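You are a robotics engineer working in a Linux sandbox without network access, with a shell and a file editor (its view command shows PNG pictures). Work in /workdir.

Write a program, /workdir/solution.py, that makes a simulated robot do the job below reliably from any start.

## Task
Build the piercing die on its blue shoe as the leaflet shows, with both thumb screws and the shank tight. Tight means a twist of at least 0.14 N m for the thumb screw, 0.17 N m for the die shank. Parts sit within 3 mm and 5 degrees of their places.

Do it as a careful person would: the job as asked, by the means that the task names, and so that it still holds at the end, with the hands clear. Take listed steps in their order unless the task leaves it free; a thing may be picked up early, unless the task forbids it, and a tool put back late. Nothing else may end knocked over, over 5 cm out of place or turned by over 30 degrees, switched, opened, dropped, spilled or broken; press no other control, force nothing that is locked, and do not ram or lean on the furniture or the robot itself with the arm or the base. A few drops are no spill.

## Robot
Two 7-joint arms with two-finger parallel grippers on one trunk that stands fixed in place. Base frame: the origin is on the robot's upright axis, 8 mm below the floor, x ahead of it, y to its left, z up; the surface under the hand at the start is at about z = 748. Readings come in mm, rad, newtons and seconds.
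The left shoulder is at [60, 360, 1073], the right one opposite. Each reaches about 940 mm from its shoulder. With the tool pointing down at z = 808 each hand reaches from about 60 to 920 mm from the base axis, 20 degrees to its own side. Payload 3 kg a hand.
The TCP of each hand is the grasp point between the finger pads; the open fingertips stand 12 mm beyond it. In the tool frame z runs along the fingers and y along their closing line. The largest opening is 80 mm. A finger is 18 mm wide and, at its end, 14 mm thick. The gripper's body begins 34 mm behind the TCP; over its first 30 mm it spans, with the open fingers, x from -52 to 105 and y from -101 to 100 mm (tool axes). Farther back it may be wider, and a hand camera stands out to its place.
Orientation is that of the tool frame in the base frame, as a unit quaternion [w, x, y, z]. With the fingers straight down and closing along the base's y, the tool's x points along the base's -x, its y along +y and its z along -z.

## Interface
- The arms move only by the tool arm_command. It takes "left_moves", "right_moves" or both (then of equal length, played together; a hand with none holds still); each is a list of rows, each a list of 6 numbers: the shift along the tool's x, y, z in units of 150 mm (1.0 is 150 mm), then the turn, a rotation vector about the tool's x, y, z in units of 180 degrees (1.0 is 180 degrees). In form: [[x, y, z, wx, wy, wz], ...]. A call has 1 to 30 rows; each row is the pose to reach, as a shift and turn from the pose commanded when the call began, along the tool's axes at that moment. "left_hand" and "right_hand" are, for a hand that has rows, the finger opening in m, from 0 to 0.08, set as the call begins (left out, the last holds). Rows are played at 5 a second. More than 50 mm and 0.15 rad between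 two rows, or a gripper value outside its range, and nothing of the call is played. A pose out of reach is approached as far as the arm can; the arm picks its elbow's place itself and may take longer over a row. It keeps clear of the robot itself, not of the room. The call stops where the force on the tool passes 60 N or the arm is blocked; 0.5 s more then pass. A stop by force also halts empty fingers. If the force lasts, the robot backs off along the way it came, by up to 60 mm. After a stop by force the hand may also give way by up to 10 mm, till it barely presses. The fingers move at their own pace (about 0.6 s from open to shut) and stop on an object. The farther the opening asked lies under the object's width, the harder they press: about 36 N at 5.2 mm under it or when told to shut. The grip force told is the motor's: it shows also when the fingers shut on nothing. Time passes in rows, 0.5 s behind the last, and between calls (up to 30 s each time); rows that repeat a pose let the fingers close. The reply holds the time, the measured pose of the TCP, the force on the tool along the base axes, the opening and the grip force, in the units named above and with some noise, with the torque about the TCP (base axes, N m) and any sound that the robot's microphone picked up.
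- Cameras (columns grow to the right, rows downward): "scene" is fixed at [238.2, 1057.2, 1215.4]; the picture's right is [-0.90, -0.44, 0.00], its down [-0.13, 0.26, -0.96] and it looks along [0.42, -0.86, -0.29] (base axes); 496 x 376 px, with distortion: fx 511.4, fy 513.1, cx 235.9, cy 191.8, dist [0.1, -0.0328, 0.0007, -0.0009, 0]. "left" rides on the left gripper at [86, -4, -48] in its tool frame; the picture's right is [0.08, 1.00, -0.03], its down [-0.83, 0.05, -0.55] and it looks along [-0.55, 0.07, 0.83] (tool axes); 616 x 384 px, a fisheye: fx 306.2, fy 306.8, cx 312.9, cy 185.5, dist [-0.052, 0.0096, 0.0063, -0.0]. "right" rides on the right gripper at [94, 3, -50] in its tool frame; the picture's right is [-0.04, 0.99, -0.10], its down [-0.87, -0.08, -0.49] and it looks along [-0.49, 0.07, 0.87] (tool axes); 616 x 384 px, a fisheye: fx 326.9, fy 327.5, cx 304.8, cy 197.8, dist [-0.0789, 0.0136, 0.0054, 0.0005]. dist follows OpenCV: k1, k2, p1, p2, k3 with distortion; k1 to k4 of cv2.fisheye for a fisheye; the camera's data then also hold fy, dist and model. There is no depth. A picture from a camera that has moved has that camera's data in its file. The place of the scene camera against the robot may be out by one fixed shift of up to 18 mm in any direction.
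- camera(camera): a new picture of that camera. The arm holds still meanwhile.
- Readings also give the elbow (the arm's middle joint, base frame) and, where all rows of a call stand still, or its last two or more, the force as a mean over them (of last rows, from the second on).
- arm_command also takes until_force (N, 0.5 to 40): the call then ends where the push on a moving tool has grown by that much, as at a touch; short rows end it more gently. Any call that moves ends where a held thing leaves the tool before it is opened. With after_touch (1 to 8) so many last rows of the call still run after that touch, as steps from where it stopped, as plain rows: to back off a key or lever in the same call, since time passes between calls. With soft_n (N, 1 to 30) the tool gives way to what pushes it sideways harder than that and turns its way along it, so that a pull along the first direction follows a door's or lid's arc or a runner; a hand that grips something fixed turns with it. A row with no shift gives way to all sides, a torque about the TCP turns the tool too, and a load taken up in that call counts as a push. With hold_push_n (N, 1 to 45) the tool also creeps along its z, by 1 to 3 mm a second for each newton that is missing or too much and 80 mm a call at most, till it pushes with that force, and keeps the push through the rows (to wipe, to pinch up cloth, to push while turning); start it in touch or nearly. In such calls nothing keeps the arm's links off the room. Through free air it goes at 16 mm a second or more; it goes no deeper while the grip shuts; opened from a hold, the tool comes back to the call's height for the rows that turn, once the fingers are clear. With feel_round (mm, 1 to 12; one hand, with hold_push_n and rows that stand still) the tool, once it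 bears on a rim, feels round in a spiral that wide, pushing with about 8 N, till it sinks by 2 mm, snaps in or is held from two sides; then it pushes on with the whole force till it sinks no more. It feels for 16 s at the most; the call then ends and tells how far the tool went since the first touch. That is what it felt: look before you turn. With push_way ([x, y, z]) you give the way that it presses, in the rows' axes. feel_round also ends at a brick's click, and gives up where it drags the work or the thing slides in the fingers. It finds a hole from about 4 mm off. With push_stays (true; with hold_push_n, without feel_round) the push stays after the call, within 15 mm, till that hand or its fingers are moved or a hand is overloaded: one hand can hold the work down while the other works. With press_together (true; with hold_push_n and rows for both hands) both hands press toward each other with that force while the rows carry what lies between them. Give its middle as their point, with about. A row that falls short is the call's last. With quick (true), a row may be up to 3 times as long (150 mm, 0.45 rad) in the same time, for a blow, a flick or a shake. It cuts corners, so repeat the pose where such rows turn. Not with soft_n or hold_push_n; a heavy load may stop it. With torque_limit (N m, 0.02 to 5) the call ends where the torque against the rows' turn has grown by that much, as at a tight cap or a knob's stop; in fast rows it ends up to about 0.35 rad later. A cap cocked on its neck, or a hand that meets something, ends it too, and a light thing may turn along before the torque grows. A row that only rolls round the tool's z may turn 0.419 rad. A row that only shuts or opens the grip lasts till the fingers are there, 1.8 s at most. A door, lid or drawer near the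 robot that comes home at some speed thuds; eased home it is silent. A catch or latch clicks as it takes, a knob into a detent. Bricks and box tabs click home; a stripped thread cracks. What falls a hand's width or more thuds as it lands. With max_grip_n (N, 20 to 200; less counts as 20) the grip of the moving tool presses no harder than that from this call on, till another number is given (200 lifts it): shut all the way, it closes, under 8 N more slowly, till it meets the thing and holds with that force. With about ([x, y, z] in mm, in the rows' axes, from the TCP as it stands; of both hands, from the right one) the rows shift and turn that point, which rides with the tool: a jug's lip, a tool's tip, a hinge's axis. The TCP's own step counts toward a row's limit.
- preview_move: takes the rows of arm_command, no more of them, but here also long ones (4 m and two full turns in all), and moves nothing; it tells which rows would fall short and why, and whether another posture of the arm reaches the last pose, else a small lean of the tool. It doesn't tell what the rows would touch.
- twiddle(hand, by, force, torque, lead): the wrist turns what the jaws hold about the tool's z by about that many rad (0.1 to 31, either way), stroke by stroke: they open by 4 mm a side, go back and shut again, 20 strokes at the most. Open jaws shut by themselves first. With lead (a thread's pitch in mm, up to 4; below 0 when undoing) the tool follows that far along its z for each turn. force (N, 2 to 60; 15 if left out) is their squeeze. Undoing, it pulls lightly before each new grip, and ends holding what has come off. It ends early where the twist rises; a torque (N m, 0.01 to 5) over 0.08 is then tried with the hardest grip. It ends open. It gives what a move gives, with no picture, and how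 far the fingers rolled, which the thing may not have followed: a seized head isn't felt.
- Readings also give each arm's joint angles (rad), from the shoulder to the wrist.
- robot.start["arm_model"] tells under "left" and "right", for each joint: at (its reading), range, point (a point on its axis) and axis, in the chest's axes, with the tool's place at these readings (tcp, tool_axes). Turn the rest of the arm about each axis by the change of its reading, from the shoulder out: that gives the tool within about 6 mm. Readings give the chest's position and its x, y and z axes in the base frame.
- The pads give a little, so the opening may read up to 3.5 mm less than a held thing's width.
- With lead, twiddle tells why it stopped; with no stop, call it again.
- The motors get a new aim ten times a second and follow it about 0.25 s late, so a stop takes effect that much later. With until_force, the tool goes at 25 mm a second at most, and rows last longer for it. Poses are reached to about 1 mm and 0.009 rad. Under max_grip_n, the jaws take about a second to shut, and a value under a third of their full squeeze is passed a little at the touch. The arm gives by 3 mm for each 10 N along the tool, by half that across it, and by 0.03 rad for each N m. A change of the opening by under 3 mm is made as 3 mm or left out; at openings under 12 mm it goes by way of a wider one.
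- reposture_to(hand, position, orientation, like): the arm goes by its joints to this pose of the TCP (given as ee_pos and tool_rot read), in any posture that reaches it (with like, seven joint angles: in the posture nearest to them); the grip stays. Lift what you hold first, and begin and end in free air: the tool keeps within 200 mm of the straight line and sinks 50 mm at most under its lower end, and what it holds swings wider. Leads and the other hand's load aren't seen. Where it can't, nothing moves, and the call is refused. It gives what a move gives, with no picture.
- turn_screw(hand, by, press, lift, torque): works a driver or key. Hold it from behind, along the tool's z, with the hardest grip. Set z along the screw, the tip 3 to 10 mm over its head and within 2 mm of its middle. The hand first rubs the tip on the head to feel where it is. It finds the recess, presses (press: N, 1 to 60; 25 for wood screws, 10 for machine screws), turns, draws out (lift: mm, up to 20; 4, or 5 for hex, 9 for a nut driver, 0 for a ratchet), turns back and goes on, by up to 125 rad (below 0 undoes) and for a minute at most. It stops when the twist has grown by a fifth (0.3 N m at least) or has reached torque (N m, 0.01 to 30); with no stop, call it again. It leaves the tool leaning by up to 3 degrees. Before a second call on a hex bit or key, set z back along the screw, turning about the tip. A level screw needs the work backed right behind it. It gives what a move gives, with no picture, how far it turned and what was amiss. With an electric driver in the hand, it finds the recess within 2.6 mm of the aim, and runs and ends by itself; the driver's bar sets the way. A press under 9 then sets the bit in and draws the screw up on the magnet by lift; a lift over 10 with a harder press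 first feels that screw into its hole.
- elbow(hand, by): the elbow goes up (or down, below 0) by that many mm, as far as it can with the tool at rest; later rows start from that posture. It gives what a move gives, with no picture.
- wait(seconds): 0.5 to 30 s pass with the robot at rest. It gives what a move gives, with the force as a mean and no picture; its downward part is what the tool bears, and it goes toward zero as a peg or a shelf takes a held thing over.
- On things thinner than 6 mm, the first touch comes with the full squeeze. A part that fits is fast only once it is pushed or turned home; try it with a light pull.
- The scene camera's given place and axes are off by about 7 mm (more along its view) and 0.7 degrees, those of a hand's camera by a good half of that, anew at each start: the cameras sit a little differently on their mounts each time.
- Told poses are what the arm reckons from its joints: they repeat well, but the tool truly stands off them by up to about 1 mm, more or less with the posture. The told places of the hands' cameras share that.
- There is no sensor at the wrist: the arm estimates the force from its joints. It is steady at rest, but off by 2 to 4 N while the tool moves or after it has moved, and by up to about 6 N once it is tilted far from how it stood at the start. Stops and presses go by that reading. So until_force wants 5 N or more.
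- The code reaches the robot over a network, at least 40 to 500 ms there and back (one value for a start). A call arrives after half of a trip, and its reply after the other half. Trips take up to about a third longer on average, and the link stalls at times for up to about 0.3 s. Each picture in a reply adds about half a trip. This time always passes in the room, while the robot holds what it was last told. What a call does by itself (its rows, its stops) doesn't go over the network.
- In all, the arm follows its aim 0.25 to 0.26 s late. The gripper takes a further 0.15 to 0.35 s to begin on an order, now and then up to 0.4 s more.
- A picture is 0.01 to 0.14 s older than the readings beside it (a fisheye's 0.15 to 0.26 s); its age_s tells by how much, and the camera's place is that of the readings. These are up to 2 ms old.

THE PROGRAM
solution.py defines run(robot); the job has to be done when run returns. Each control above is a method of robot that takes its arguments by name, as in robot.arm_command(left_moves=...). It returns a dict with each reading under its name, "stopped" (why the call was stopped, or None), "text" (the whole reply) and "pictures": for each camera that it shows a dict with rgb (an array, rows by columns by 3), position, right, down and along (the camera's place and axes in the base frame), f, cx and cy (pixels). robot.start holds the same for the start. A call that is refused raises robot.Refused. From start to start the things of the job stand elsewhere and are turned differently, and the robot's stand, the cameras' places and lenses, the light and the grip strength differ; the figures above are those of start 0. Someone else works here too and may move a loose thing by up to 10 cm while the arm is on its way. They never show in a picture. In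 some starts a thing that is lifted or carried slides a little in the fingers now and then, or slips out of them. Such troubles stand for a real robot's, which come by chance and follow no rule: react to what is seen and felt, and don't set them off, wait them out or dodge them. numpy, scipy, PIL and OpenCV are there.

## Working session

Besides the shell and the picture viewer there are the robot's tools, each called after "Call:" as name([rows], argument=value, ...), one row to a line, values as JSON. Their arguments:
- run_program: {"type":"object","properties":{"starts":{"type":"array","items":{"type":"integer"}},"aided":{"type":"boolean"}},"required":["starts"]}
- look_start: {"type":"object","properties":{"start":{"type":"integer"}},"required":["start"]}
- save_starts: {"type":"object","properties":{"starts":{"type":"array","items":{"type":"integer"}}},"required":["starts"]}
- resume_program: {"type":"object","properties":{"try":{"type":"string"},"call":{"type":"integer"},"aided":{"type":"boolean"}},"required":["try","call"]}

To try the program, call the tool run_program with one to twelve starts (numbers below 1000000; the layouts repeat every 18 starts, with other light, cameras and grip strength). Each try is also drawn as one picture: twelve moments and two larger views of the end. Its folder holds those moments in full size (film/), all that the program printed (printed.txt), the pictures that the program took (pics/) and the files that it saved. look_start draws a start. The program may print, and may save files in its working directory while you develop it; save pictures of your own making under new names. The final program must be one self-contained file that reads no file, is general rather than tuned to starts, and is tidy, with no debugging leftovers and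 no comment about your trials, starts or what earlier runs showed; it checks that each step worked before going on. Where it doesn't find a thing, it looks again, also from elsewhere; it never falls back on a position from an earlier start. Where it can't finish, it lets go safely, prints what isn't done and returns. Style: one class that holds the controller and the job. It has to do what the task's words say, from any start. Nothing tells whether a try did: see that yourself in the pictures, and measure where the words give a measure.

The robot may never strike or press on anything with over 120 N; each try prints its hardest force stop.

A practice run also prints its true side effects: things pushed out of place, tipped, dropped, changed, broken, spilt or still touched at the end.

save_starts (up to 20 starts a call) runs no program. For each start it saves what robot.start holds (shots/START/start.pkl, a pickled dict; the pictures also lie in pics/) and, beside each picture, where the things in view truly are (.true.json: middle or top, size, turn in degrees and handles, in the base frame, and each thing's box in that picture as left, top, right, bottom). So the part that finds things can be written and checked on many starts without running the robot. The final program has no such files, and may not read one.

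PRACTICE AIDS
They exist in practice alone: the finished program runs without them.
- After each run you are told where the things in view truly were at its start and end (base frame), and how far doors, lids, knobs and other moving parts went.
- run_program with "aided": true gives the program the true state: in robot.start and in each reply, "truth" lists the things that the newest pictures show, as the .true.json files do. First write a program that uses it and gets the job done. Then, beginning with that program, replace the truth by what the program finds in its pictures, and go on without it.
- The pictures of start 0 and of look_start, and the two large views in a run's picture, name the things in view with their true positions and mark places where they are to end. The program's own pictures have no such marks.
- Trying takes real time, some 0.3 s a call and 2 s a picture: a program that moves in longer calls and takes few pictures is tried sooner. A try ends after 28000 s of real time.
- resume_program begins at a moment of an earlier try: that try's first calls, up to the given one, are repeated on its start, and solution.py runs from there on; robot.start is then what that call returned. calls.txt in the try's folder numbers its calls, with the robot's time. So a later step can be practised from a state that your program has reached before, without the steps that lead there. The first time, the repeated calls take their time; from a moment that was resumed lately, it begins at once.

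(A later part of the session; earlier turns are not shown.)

```bash
cd /workdir; d=$(ls -d runs/* | tail -1); cat $d/log.txt; grep -v "taken" $d/trace.txt | cut -c1-250 | tail -22
```

```text
[12 t20 r13] shoe 0.463 (array([882.  ,  24.  , 768.04]), np.float64(33.0))
[12 t20 r13] block 0.545 (array([814.  , 308.  , 768.04]), np.float64(21.0))
[12 t20 r13] leaflet 0.206 (array([1022.,  -20.,  745.]), np.float64(-9.0))
[14 t25 r16] calib right 1.000 [880.04  26.97 768.04] 0.980
[16 t32 r20] calib right 1.000 [883.47  32.43 772.18] 0.974
[18 t35 r23] calib right 1.000 [880.79  27.02 772.58] 0.969
[20 t40 r26] calib right 1.000 [881.86  29.52 770.06] 0.961
[22 t47 r30] calib right 1.000 [882.37  29.37 769.76] 0.961
[24 t54 r34] calib right 1.000 [882.04  29.15 768.75] 0.961
[24 t54 r34] calibrated right [ 2.69 -0.6   6.11] [-0.67 -0.08 -0.16] [881.96  29.46 769.05] 31.817 0.961 745.983
[27 t64 r40] calib left 1.000 [877.54  31.7  769.05] 0.965
[29 t72 r44] calib left 0.970 [885.68  29.96 769.54] 0.957
[31 t75 r46] calib left 1.000 [879.94  28.45 775.19] 0.933
[33 t80 r49] calib left 0.980 [881.42  29.04 769.62] 0.958
[35 t87 r53] calib left 1.000 [881.83  29.72 769.11] 0.963
[37 t90 r55] calib left 0.960 [881.48  29.8  768.99] 0.963
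[37 t90 r55] calibrated left [ 2.8  -4.71 -0.56] [-0.35  0.26 -0.09] [881.84  29.68 768.78] 31.837 0.962 745.703
1 arm_command {'left_moves': 1, 'left_hand': 0.08} t1.0 [549.1, 335.5, 1074.2] F[0.0, 0.0, 0.0] M[0.0, 0.0, 0.0] gap 80.0 0.1 q7 0.04 
2 arm_command {'right_moves': 8} t3.4 [449.3, -400.2, 982.8] F[-0.8, 0.1, -2.0] M[0.03, 0.05, -0.03] gap 80.0 0.0 q7 -0.047 
3 arm_command {'left_moves': 11} t6.5 [649.9, 70.2, 1024.6] F[-0.2, 1.5, -1.1] M[-0.23, -0.07, 0.23] gap 80.0 0.1 q7 0.492 
5 arm_command {'left_moves': 11} t9.9 [649.6, 350.1, 1025.0] F[0.0, 0.7, -0.7] M[-0.16, -0.07, 0.19] gap 80.0 0.1 q7 0.03 
7 arm_command {'right_moves': 1, 'right_hand': 0.08} t11.3 [449.2, -400.0, 982.9] F[-0.7, -1.3, 0.3] M[0.17, -0.07, -0.05] gap 80.0 0.1 q7 -0.044 
8 arm_command {'left_moves': 6} t13.4 [449.8, 399.7, 983.7] F[0.8, 0.3, 0.2] M[-0.05, -0.03, 0.03] gap 80.0 0.0 q7 -0.105 
9 arm_command {'right_moves': 13} t16.8 [649.7, -69.7, 1024.9] F[-0.1, -0.5, -0.8] M[0.07, 0.07, -0.02] gap 80.0 0.0 q7 0.463 
11 arm_command {'right_moves': 11} t20.2 [650.5, -349.9, 1024.7] F[-0.5, -0.2, -1.1] M[0.08, 0.01, 0.07] gap 80.0 0.0 q7 0.014 
13 arm_command {'right_moves': 12} t25.4 [799.4, -49.2, 941.0] F[-0.2, -0.6, -0.5] M[-0.06, 0.02, 0.02] gap 80.0 0.0 q7 0.106 
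15 arm_command {'right_moves': 25} t31.6 [791.9, -2.8, 899.4] F[1.1, -1.4, 0.3] M[0.34, 0.0, -0.07] gap 80.0 0.1 q7 -2.396 
17 arm_command {'right_moves': 10} t35.0 [773.7, 126.5, 919.2] F[0.5, 0.8, 0.6] M[-0.11, -0.08, 0.01] gap 80.0 0.0 q7 -2.955 
19 arm_command {'right_moves': 18} t39.9 [741.1, -62.0, 912.6] F[-0.1, 0.6, -1.1] M[0.09, 0.26, 0.13] gap 80.0 0.0 q7 -1.665 
21 arm_command {'right_moves': 27} t46.6 [793.5, -101.7, 902.1] F[0.7, 0.6, -0.2] M[0.07, 0.2, 0.0] gap 80.0 0.2 q7 1.239 
23 arm_command {'right_moves': 28} t53.7 [748.1, 10.2, 920.5] F[-0.1, -1.7, -0.3] M[0.47, -0.05, 0.32] gap 80.0 0.0 q7 -1.279 
25 arm_command {'right_moves': 17} t58.5 [450.1, -400.2, 982.6] F[1.5, -0.7, -0.7] M[0.28, 0.34, 0.08] gap 80.0 0.1 q7 -0.04 
26 arm_command {'left_moves': 25} t64.3 [793.2, 41.5, 899.4] F[0.7, 0.1, 2.0] M[-0.22, -0.03, 0.11] gap 80.0 0.1 q7 -2.1 
28 arm_command {'left_moves': 30} t71.6 [741.8, 178.5, 917.9] F[0.1, 1.2, 0.5] M[-0.12, -0.16, 0.19] gap 80.0 0.0 q7 0.77 
30 arm_command {'left_moves': 12} t75.3 [776.6, 65.6, 924.1] F[1.6, 1.0, 0.3] M[-0.23, 0.27, 0.07] gap 80.0 0.0 q7 1.815 
32 arm_command {'left_moves': 17} t80.0 [774.7, 0.4, 920.5] F[-1.3, -0.2, 1.0] M[-0.08, -0.05, 0.04] gap 80.0 0.1 q7 0.18 
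34 arm_command {'left_moves': 27} t86.8 [802.6, -32.7, 917.3] F[0.2, -0.6, 0.2] M[-0.04, -0.01, 0.23] gap 80.0 0.1 q7 -2.571 
36 arm_command {'left_moves': 8} t89.7 [898.6, 84.6, 916.5] F[-0.8, -0.1, 0.9] M[0.0, -0.05, 0.35] gap 80.0 0.0 q7 -2.505 
38 arm_command {'left_moves': 24} t95.9 [449.7, 400.5, 983.0] F[0.4, 0.8, -1.4] M[-0.22, -0.01, 0.19] gap 80.0 0.1 q7 -0.175 
```

```bash
cd /workdir; ls; ls dev runs; wc -l dev/*.py
```

```text
dev
pics
runs
shots
solution.py
start0
tmp
dev:
base.py
ctl.py
debug.py
p1_geometry.py
p2_vision.py
p3_fit.py
p4_arm.py
p5_look.py
sheet.py
t_survey.py

runs:
002_start1
003_start0
004_start0
004_start1
004_start2
005_start2
007_start2
008_start2
009_start2
011_start4
   32 dev/base.py
   38 dev/ctl.py
   36 dev/debug.py
  151 dev/p1_geometry.py
  189 dev/p2_vision.py
  179 dev/p3_fit.py
  202 dev/p4_arm.py
  108 dev/p5_look.py
   18 dev/sheet.py
   10 dev/t_survey.py
  963 total
```

```bash
cd /workdir/dev; cat p1_geometry.py p2_vision.py
```

```text
"""Builds the piercing die D-33 with two arms, their hand cameras and their sense of force.

Lengths are in mm and angles in rad. A thing's frame lies in the middle of its upper face or
end, with z pointing out of it. The sizes below are nominal: one common scale is measured on
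the shoe.
"""
from itertools import product
from types import SimpleNamespace as Record

import cv2
import numpy as np
from scipy.optimize import least_squares
from scipy.spatial.transform import Rotation

# ---------------------------------------------------------------------------- the parts

POST_SEATS = [(-60, 0), (60, 0)]
DOWEL_SEATS = [(-29, -16), (29, 16)]
SCREW_SEATS = [(-29, 16), (29, -16)]
PUNCH_SEATS = [(-9.5, 0), (9.5, 0)]
STOP_SEAT = (0, 39)


def bores(seats, diameter):
    return [(x, y, diameter / 2) for x, y in seats]


def slab(size, colour, holes):
    return Record(round=False, size=np.array(size, float), length=size[2], colour=colour,
                  holes=np.array(holes, float))


def turned(*steps):
    """A round part: from its top down, the (length, diameter, colour) of each step."""
    ends = np.cumsum([0] + [step[0] for step in steps])
    return Record(round=True, length=ends[-1], radius=max(step[1] for step in steps) / 2,
                  steps=[(-a, -b, s[1] / 2, s[2]) for a, b, s in zip(ends, ends[1:], steps)])


CORNER_HOLES = bores(DOWEL_SEATS, 8.5) + bores(SCREW_SEATS, 7.2)
SHAPES = {
    'shoe': slab((190, 100, 24), 'blue', bores(POST_SEATS, 16) + bores(SCREW_SEATS, 6.4)
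                 + bores(DOWEL_SEATS + [STOP_SEAT], 8)),
    'block': slab((190, 190, 24), 'wood', bores([(-70.5, -70.5), (-23.5, -70.5), (60, 25)], 6.5)
                  + bores([(23.5, -70.5)], 8.5)),
    'die plate': slab((80, 52, 16), 'grey', CORNER_HOLES + bores(PUNCH_SEATS, 15.3)),
    'stripper': slab((80, 52, 11), 'grey', CORNER_HOLES + bores(PUNCH_SEATS, 9)),
    'punch plate': slab((156, 44, 14), 'grey', bores(POST_SEATS, 16.6) + bores(PUNCH_SEATS, 11.5)),
    'top plate': slab((156, 44, 12), 'blue', bores(POST_SEATS, 16.6) + bores([(0, 0)], 7.4)),
    'dowel': turned((41, 8, 'steel')),
    'post': turned((118, 16, 'steel')),
    'punch': turned((4, 11, 'black'), (42, 7.5, 'black')),
    'button': turned((16, 15, 'yellow')),
    'stop pin': turned((18, 14, 'red'), (20, 8, 'steel')),
    'spring': turned((64, 27, 'yellow')),
    'screw': turned((12, 22, 'yellow'), (5, 10, 'yellow'), (33, 5.5, 'steel')),
    'shank': turned((20, 25, 'steel'), (5, 25, 'black'), (15, 25, 'steel'), (18, 5.5, 'steel')),
}
LEAFLET_HALF_WIDTH = 215
LEAFLET_SLOPE = 0.42            # how far the leaflet leans back for each mm of height

# ---------------------------------------------------------------------------- geometry

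HANDS = ('left', 'right')
OTHER = {'left': 'right', 'right': 'left'}
SIDE = {'left': 1, 'right': -1}
UP = np.array([0., 0., 1.])
DOWN = np.diag([-1., 1., -1.])  # the tool with its fingers straight down
FINGERTIP = 12.                 # how far the fingertips stand beyond the TCP


def rotation(vector):
    return Rotation.from_rotvec(vector).as_matrix()


def rotvec(matrix):
    return Rotation.from_matrix(matrix).as_rotvec()


def spin(angle):
    return rotation(np.multiply.outer(angle, UP))


def attitude(yaw, lean=0., roll=0.):
    """The tool facing yaw, with its fingers leaned that way (camera down) and rolled sideways."""
    return spin(yaw) @ rotation([0, -lean, 0]) @ rotation([roll, 0, 0]) @ DOWN


def wrap(angle):
    return (angle + np.pi) % (2 * np.pi) - np.pi


def norm(v):
    return np.linalg.norm(v, axis=-1)


def unit(v):
    return v / np.maximum(norm(v), 1e-9)[..., None]


def heading(v):
    return np.arctan2(v[..., 1], v[..., 0])


def ramp(x, low, high):
    return np.clip((x - low) / (high - low), 0, 1)


def frame(rot=np.eye(3), pos=(0, 0, 0)):
    """A pose, or a stack of poses, as 4 x 4 matrices."""
    pose = np.zeros(np.broadcast_shapes(np.shape(rot)[:-2], np.shape(pos)[:-1]) + (4, 4))
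    pose[..., :3, :3], pose[..., :3, 3], pose[..., 3, 3] = rot, pos, 1
    return pose


def shifted(pose, shift):
    return frame(pose[..., :3, :3], pose[..., :3, 3] + shift)


def placed(pose, points):
    return np.asarray(points, float) @ pose[:3, :3].T + pose[:3, 3]


def circle(radius, count, z=0.):
    a = np.arange(count) * 2 * np.pi / count
    return np.c_[radius * np.cos(a), radius * np.sin(a), np.full(count, z)]


def lattice(xs, ys, zs=(0.,)):
    return np.array(list(product(xs, ys, zs)), float)


def span(low, high, step):
    return np.linspace(low, high, int(np.ceil(abs(high - low) / step)) + 1)


def rim(half_x, half_y, step, z=0.):
    return np.vstack([lattice(span(-half_x, half_x, step), (-half_y, half_y), [z]),
                      lattice((-half_x, half_x), span(-half_y, half_y, step)[1:-1], [z])])


def hand_boxes(gap):
    """The hand as boxes (x range, y range, z range) in the tool frame, pads first."""
    g = gap / 2
    finger = [((-9, 9), (g, g + 14), (-7, FINGERTIP)), ((-10, 10), (g + 8, g + 19), (-15, -7)),
              ((-11, 11), (g + 10, g + 26), (-34, -15))]
    boxes = [(x, sorted((s * y[0], s * y[1])), z) for x, y, z in finger for s in (1, -1)]
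    return boxes + [((-22, 22), (-102, 102), (-50, -34)), ((-32, 32), (-104, 104), (-110, -50)),
                    ((-53, -22), (-17, 17), (-82, -45)), ((32, 80), (-10, 10), (-100, -66)),
                    ((74, 112), (-20, 20), (-86, -46))]


# ---------------------------------------------------------------------------- pictures

def project(view, points, camera=None):
    """Pixels of base frame points in a hand camera's fisheye picture."""
    camera = view.camera if camera is None else camera
    return to_pixels(view, (np.asarray(points, float) - camera[:3, 3]) @ camera[:3, :3])


def to_pixels(view, local):
    radius = np.hypot(local[..., 0], local[..., 1]) + 1e-9
    angle = np.arctan2(radius, local[..., 2])
    bent = angle * np.polyval([*view.dist[::-1], 1], np.minimum(angle, 1.3) ** 2)
    return local[..., :2] * (bent / radius)[..., None] * view.focal + view.centre


def sample(image, pixels):
    pixels = pixels.astype(np.float32)
    return cv2.remap(image, pixels[..., 0], pixels[..., 1], cv2.INTER_LINEAR)


def blank_out(mask, pixels, margin):
    hull = cv2.convexHull(np.clip(pixels, -2000, 2000).round().astype(np.int32))
    cv2.fillConvexPoly(mask, hull, 0)
    cv2.polylines(mask, [hull], True, 0, 2 * margin + 1)


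def make_view(picture, hand, tool, gap, correction=None):
    """A picture with its lens, its told pose and a mask of what the hand leaves free."""
    axes = np.array([picture['right'], picture['down'], picture['along']], float).T
    told = frame(Rotation.from_matrix(axes).as_matrix(), picture['position'])
    view = Record(hand=hand, tool=tool, gap=gap, told=told, camera=told, rgb=picture['rgb'],
                  dist=np.array(picture['dist']), focal=np.array([picture['f'], picture['fy']]),
                  centre=np.array([picture['cx'], picture['cy']]))
    if correction is not None:
        view.camera = calibrated(view, correction)
    view.free = free_of_hand(view, gap)
    return view


def free_of_hand(view, gap):
    """A mask of the lens's circle less the fingers at an opening."""
    rows, columns = np.indices(view.rgb.shape[:2])
    mask = (np.hypot(columns - view.centre[0], rows - view.centre[1]) < 308).astype(np.float32)
    for box in hand_boxes(gap)[:7]:
        corners = lattice(*(np.linspace(*side, 5) for side in box))
        blank_out(mask, project(view, placed(view.tool, corners)), 16 if view.camera is view.told else 4)
    return mask


def tones(view):
    """Red against green, blue against green and brightness, all as logarithms."""
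    log = np.log(cv2.GaussianBlur(view.rgb.astype(np.float32), (0, 0), 0.8) + 8)
    return np.dstack([log[..., 0] - log[..., 1], log[..., 2] - log[..., 1], log[..., 1]])


def bench_tone(tone, free):
    """The commonest greenish tone in a picture."""
    values = tone[::4, ::4][free[::4, ::4] > 0]
    values = values[values[:, 2] > 3.7]
    greenness = values[:, 0] + values[:, 1]
    green = (greenness < -0.12) & (np.abs(values[:, 0] - values[:, 1]) < 0.38)
    middle = np.median(values[green] if green.sum() > 50 else values, axis=0)
    for _ in range(4):
        weight = np.exp(-norm(values[:, :2] - middle[:2]) ** 2 / 0.005) + 1e-12
        middle = weight @ values / weight.sum()
    return middle


def colours(view):
    """How much each pixel looks like each material, judged against the green bench."""
    tone = tones(view)
    r, b, light = np.moveaxis(tone - bench_tone(tone, view.free).astype(np.float32), 2, 0)
    red = ramp(r, 0.65, 0.85)
    yellow = ramp(-b, 0.33, 0.55) * ramp(r, 0.1, 0.2) * (1 - red)
    plain = 1 - ramp(np.abs(r - b), 0.2, 0.32)
    grey = ramp(r + b, 0.1, 0.22) * plain
    local = light - cv2.resize(cv2.medianBlur(cv2.resize(light, None, fx=1 / 12, fy=1 / 12), 5),
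                               light.shape[::-1])
    return {'bench': 1 - ramp(np.hypot(r, b), 0.08, 0.17), 'red': red, 'yellow': yellow,
            'blue': ramp(b - r, 0.2, 0.32), 'grey': grey, 'light': light,
            'wood': ramp(r, 0.2, 0.3) * ramp(r - b, 0.25, 0.4) * (1 - ramp(-b, 0.5, 0.7)) * (1 - red),
            'steel': np.maximum(grey, plain * ramp(np.abs(local), 0.2, 0.4)),
            'black': ramp(-light, 0.35, 0.7) * ramp(r + b, 0, 0.15),
            'paper': grey * ramp(light, 0, 0.25)}


# ---------------------------------------------------------------------------- finding things

def resting_pose(kind, lying, scale, x, y, level, yaw):
    """The pose of a thing at rest with its middle over (x, y); lying, its top points to yaw."""
    shape = SHAPES[kind]
    if not lying:
        return frame(spin(yaw), (x, y, level + shape.length * scale))
    rot = spin(yaw) @ rotation([0, np.pi / 2, 0])
    return frame(rot, np.array([x, y, level + shape.radius * scale]) + rot[:, 2] * shape.length * scale / 2)


def stencil(kind, lying, scale, ground='bench'):
    """What a thing looks like from above: groups of (material, heights, points about its middle)."""
    if kind == 'leaflet':
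        xs = np.linspace(-1, 1, 24) * (LEAFLET_HALF_WIDTH - 10)
        ends = np.array([-1, 1]) * (LEAFLET_HALF_WIDTH + 25)
        return [('paper', (6,), lattice(xs, [6 * LEAFLET_SLOPE])),
                ('paper', (70,), lattice(xs, [70 * LEAFLET_SLOPE])),
                (ground, (0,), np.vstack([lattice(xs, [-6]), lattice(ends, [0, 3, 6])]))]
    shape = SHAPES[kind]
    top = shape.length * scale
    if not shape.round:
        x, y = shape.size[:2] * scale / 2
        return [(shape.colour, (top,), rim(x - 4, y - 4, x / 6)),
                (ground, (0, top), rim(x + 5, y + 5, x / 6)),
                ('hole', (top,), np.vstack([circle(max(r - 3.5, 0), 4) + (u, v, 0)
                                            for u, v, r in shape.holes * scale]))]
    radius = shape.radius * scale
    steps = [(a * scale, b * scale, r * scale, colour) for a, b, r, colour in shape.steps]
    if not lying:
        _, end, r, colour = steps[0]
        return [(colour, (top - 2, top + end + 2), circle(0.7 * r, 12)),
                (ground, (0, top), circle(radius + 4, 16))]
    groups = [(colour, (radius,), lattice(top / 2 + span(a - 1.5, b + 1.5, 4), (-0.5 * r, 0, 0.5 * r)))
              for a, b, r, colour in steps]
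    around = [lattice(top / 2 + span(a - 3, b + 3, 5), (-r - 5, r + 5)) for a, b, r, _ in steps]
    around.append(lattice((-top / 2 - 6, top / 2 + 6), (-3, 0, 3)))
    return groups + [(ground, (radius,), np.vstack(around))]


def plan_view(views, low, high, level, cell=2.):
    """The pictures merged into maps of a patch of the bench; layer() gives one material's map."""
    grid = np.stack(np.meshgrid(np.arange(low[0], high[0], cell), np.arange(low[1], high[1], cell),
                                [level], indexing='ij'), -1)[:, :, 0]
    materials = [colours(view) for view in views]
    layers = {}

    def one_view(view, maps, material, height):
        points = grid + UP * height
        pixels = project(view, points)
        ray = view.camera[:3, 3] - points
        weight = sample(view.free, pixels) * (ray[..., 2] / norm(ray)) ** 3 * (300 / norm(ray))
        if material != 'hole':
            return sample(maps[material], pixels), weight
        brush = cv2.getStructuringElement(cv2.MORPH_ELLIPSE, (int(22 / cell) | 1,) * 2)
        dip = cv2.morphologyEx(sample(maps['light'], pixels), cv2.MORPH_BLACKHAT, brush)
        return ramp(dip, 0.08, 0.35), weight

    def layer(material, heights, solid):
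        key = material, tuple(np.round(heights)), solid
        if key not in layers:
            total, weights = 0., 0.
            for view, maps in zip(views, materials):
                values, weight = zip(*(one_view(view, maps, material, h) for h in heights))
                weight = np.min(weight, 0)
                total = total + weight * (np.min(values, 0) if solid else np.max(values, 0))
                weights = weights + weight
            layers[key] = ((total + 0.01 * (0.2 if solid else 0.7)) / (weights + 0.01)).astype(np.float32)
        return layers[key]

    return Record(layer=layer, low=np.array(low, float), cell=cell)


def matches(plan, groups, yaws, count=4):
    """The best places (score, x, y, yaw) for a stencil; its last 'around' group is the second."""
    maps = [plan.layer(material, heights, material not in ('bench',)) for material, heights, _ in groups]
    size = np.array(maps[0].shape)
    extent = max(norm(points).max() for _, _, points in groups)
    stride = 2 if extent > 100 else 1
    near = int(max(norm(groups[0][2]).min(), 2) / plan.cell) + 1
    likely = cv2.dilate(maps[0], np.ones((2 * near + 1,) * 2, np.uint8))[::stride, ::stride] > 0.4
    cells = np.argwhere(likely) * stride
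    pad = int(extent / plan.cell) + 2
    maps = [np.pad(m, pad, mode='constant', constant_values=0.2).ravel() for m in maps]
    width = size[1] + 2 * pad
    index = (cells + pad) @ (width, 1)
    best, best_yaw = np.zeros(len(cells)), np.zeros(len(cells))
    for yaw in yaws:
        alive, score = np.arange(len(cells)), np.ones(len(cells))
        for values, (_, _, points) in zip(maps, groups):
            offsets = np.round((points @ spin(yaw).T)[:, :2] / plan.cell).astype(int) @ (width, 1)
            score = score * values[index[alive, None] + offsets].mean(1)
            alive, score = alive[score > 0.12], score[score > 0.12]
        better = score > best[alive]
        best[alive[better]], best_yaw[alive[better]] = score[better], yaw
    found = []
    while len(found) < count and len(best) and best.max() > 0:
        i = best.argmax()
        found.append((best[i], *(plan.low + cells[i] * plan.cell), best_yaw[i]))
        best[norm(cells - cells[i]) * plan.cell < max(12, extent / 2)] = 0
    return found
```

```bash
cd /workdir/dev; cat p3_fit.py
```

```text
# ---------------------------------------------------------------------------- measuring things

def solids(kind, scale):
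    """Corner points of each convex piece of a thing, in its own frame."""
    shape = SHAPES[kind]
    if not shape.round:
        x, y = shape.size[:2] / 2
        return [np.vstack([rim(x, y, 12), rim(x, y, 12, -shape.length)]) * scale]
    return [np.vstack([circle(r, 16, a), circle(r, 16, b)]) * scale for a, b, r, _ in shape.steps]


def slab_outline(shape):
    """Points on a slab's holes and upper edges, their outward directions and their group."""
    points, outward = [], []
    for x, y, r in shape.holes:
        ring = circle(1, int(14 + 2 * r))
        points.append(ring * r + (x, y, 0))
        outward.append(-ring)
    on_holes = sum(map(len, points))
    x, y = shape.size[:2] / 2
    for s in (-1, 1):
        for edge, way in ((lattice(span(4 - x, x - 4, 5), [s * y]), (0, s, 0)),
                          (lattice([s * x], span(4 - y, y - 4, 4)), (s, 0, 0))):
            points.append(edge)
            outward.append(np.tile(way, (len(edge), 1)))
    points, outward = np.vstack(points), np.vstack(outward)
    return points, np.cross(UP, outward), outward, (np.arange(len(points)) >= on_holes).astype(int)


def turned_outline(shape, eye):
    """The same for the silhouette of a round part, seen from eye in its own frame."""
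    pieces = []
    toward = unit(eye * (1, 1, 0))
    for i, (a, b, r, _) in enumerate(shape.steps):
        grazing = min(r / max(norm(eye[:2]), 1e-6), 1)
        for s in (-1, 1) if grazing < 0.5 else ():
            way = toward * grazing + s * np.cross(UP, toward) * np.sqrt(1 - grazing ** 2)
            pieces += [(way * r + UP * z, UP, way) for z in span(a - 1, b + 1, 2)]
        for z, sign, j in ((a, 1, i - 1), (b, -1, i + 1)):
            if 0 <= j < len(shape.steps) and shape.steps[j][2] >= r:
                continue
            faces_eye = sign * (eye[2] - z) > 0
            pieces += [(way * r + UP * z, np.cross(UP, way), way) for way in circle(1, int(20 + 2 * r))
                       if (way @ toward < grazing) == faces_eye]
    points, tangent, outward = map(np.array, zip(*pieces))
    rays = points[:, None] + unit(eye - points)[:, None] * np.arange(-30, 31.)[:, None]
    covered = np.zeros(len(points), bool)
    for a, b, r, _ in shape.steps:
        covered |= ((rays[..., 2] < a - 0.3) & (rays[..., 2] > b + 0.3) & (norm(rays[..., :2]) < r - 0.3)).any(1)
    return points[~covered], tangent[~covered], outward[~covered], np.ones((~covered).sum(), int)


def find_edges(view, free, kind, pose, scale, window):
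    """Looks across a thing's expected outline, within window mm, for its edges in the picture."""
    shape = SHAPES[kind]
    eye = placed(np.linalg.inv(pose), view.camera[:3, 3]) / scale
    points, tangent, outward, group = turned_outline(shape, eye) if shape.round else slab_outline(shape)
    pixels, ahead, beside = (project(view, placed(pose, p * scale))
                             for p in (points, points + 0.1 * tangent, points + 0.1 * outward))
    along = unit(ahead - pixels)
    across = along[:, ::-1] * (1, -1)
    across *= np.sign(np.sum(across * (beside - pixels), 1))[:, None]
    width = max(2., window * view.focal[0] / (norm(eye) * scale))
    steps = np.arange(-np.ceil(width) - 4, np.ceil(width) + 4.1, 0.5)
    line = pixels[:, None] + across[:, None] * steps[:, None]
    image = np.sqrt(view.rgb.astype(np.float32) + 4)
    r, g, b = np.moveaxis(np.mean([sample(image, line + t * along[:, None]) for t in (-1, 0, 1)], 0), 2, 0)
    slope = [np.gradient(cv2.GaussianBlur(channel, (13, 1), 1.8), axis=1)
             for channel in ((r + g + b) / 3, 2 * (r - g), 1.5 * (b - g))]
    strength = norm(np.dstack(slope))
    strength[group == 0] *= np.where(slope[0][group == 0] < 0, 1, 0.3)
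    peaks = (strength >= np.roll(strength, 1, 1)) & (strength >= np.roll(strength, -1, 1))
    merit = strength * peaks * np.exp(-(steps / width) ** 2) * (np.abs(steps) <= width + 1)
    best, rows = np.clip(merit.argmax(1), 1, len(steps) - 2), np.arange(len(points))
    low, top, high = (strength[rows, best + i] for i in (-1, 0, 1))
    offset = steps[best] + 0.25 * (high - low) / np.maximum(2 * top - low - high, 1e-6)
    seen = sample(free, line[:, np.abs(steps) <= 3]).min(1) > 0.99
    weight = ramp(top * (merit.max(1) > 0), 0.04, 0.2)
    return Record(view=view, points=points[seen], across=across[seen], group=group[seen],
                  pixels=(pixels + across * offset[:, None])[seen], weight=weight[seen],
                  share=seen.mean())


def edge_errors(edges, pose, scale, bloom, camera=None):
    """How far each edge lies off the outline, in pixels; blur widens each group by its bloom."""
    expected = project(edges.view, placed(pose, edges.points * scale), camera)
    return np.sum((edges.pixels - expected) * edges.across, 1) - bloom[edges.group]


def fit(views, masks, kind, pose, scale, axes, spread, windows=(4, 2, 1, 0.5)):
    """Fits a thing's outline to pictures.

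    spread says how far it may move along and turn about the three axes of the pose axes, and
    how far its scale may change. The result's support is the share of the outline that was found.
    """
    spread = np.r_[spread, 0.4, 0.4]
    loose = spread > 0

    def unpack(x):
        values = np.zeros(9)
        values[loose] = x * spread[loose]
        motion = axes @ frame(rotation(values[3:6]), values[:3]) @ np.linalg.inv(axes)
        return motion @ pose, scale + values[6], values[7:]

    def errors(x):
        return np.concatenate([edge_errors(edges, *unpack(x)) for edges in found])

    x = np.zeros(loose.sum())
    for window in windows:
        found = [find_edges(view, mask, kind, *unpack(x)[:2], window) for view, mask in zip(views, masks)]
        weight = np.concatenate([edges.weight for edges in found])
        x = least_squares(lambda x: np.r_[errors(x) * weight, x], x, loss='cauchy', f_scale=max(window, 0.6)).x
    hits = (np.abs(errors(x)) < 1.2) & (weight > 0.1)
    return Record(pose=unpack(x)[0], scale=unpack(x)[1], bloom=unpack(x)[2], edges=found,
                  support=hits.sum() / max(len(hits), 20))


def calibrated(view, correction):
    return view.told @ frame(rotation(correction[3:6]), correction[:3])


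def adjust_camera(sightings, pose, scale):
    """The error of a camera's mount that best explains the shoe's edges in several pictures."""
    spread = np.array([4, 4, 4, 0.007, 0.007, 0.007, 30, 30, 30, 0.1, 0.1, 0.4, 0.4])

    def unpack(x):
        v = x * spread
        return v[:6], frame(spin(v[9]) @ pose[:3, :3], pose[:3, 3] + v[6:9]), scale + v[10], v[11:]

    def errors(x):
        correction, *shoe = unpack(x)
        return np.concatenate([edge_errors(edges, *shoe, calibrated(edges.view, correction)) * edges.weight
                               for edges in sightings] + [0.5 * x])

    return unpack(least_squares(errors, np.zeros(len(spread)), loss='soft_l1', f_scale=0.6).x)[:3]


# ---------------------------------------------------------------------------- reach and room

FULL_STRETCH = 714.             # the farthest that a wrist is sent from its shoulder


def prisms(kind, pose, scale):
    """A thing as upright prisms: rows of x, y, yaw, half length, half width, rounding and top."""
    if kind == 'leaflet':
        return [(*placed(pose, (0, LEAFLET_SLOPE * (z - 20) + 60, 0))[:2], heading(pose[:3, 0]),
                 LEAFLET_HALF_WIDTH + 15, 60, 0, pose[2, 3] + z) for z in range(20, 320, 30)]
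    shape = SHAPES[kind]
    if not shape.round:
        top = placed(pose, solids(kind, scale)[0])[:, 2].max()
        return [(*pose[:2, 3], heading(pose[:3, 0]), *shape.size[:2] * scale / 2, 0, top)]
    rows, tilt = [], norm(pose[:2, 2])
    for a, b, r, _ in shape.steps:
        ends, r = placed(pose, np.outer((a, b), UP) * scale), r * scale
        half = norm(ends[0, :2] - ends[1, :2]) / 2
        body = (half, r, 0) if tilt > 0.7 else (half, 0, r)
        rows.append((*ends.mean(0)[:2], heading(pose[:3, 2]), *body, ends[:, 2].max() + r * tilt))
    return rows


def plan_distance(points, obstacles):
    """Distance, seen from above, of each point from each prism; below zero inside it."""
    x, y, yaw, half_x, half_y, rounding, _ = np.asarray(obstacles).T
    dx, dy = points[..., 0, None] - x, points[..., 1, None] - y
    u = np.abs(dx * np.cos(yaw) + dy * np.sin(yaw)) - half_x
    v = np.abs(dy * np.cos(yaw) - dx * np.sin(yaw)) - half_y
    return np.hypot(np.maximum(u, 0), np.maximum(v, 0)) + np.minimum(np.maximum(u, v), 0) - rounding


def hand_points(gap):
    """Points on the underside of the hand, in the tool frame."""
    points = []
    for i, (x, y, z) in enumerate(hand_boxes(gap)):
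        step = 5 if i < 6 else 11
        points.append(lattice(span(*x, step), span(*y, step), z[1:]))
        points.append(lattice(x, span(*y, 2 * step), span(*z, 2 * step)[:-1]))
    return np.vstack(points)
```

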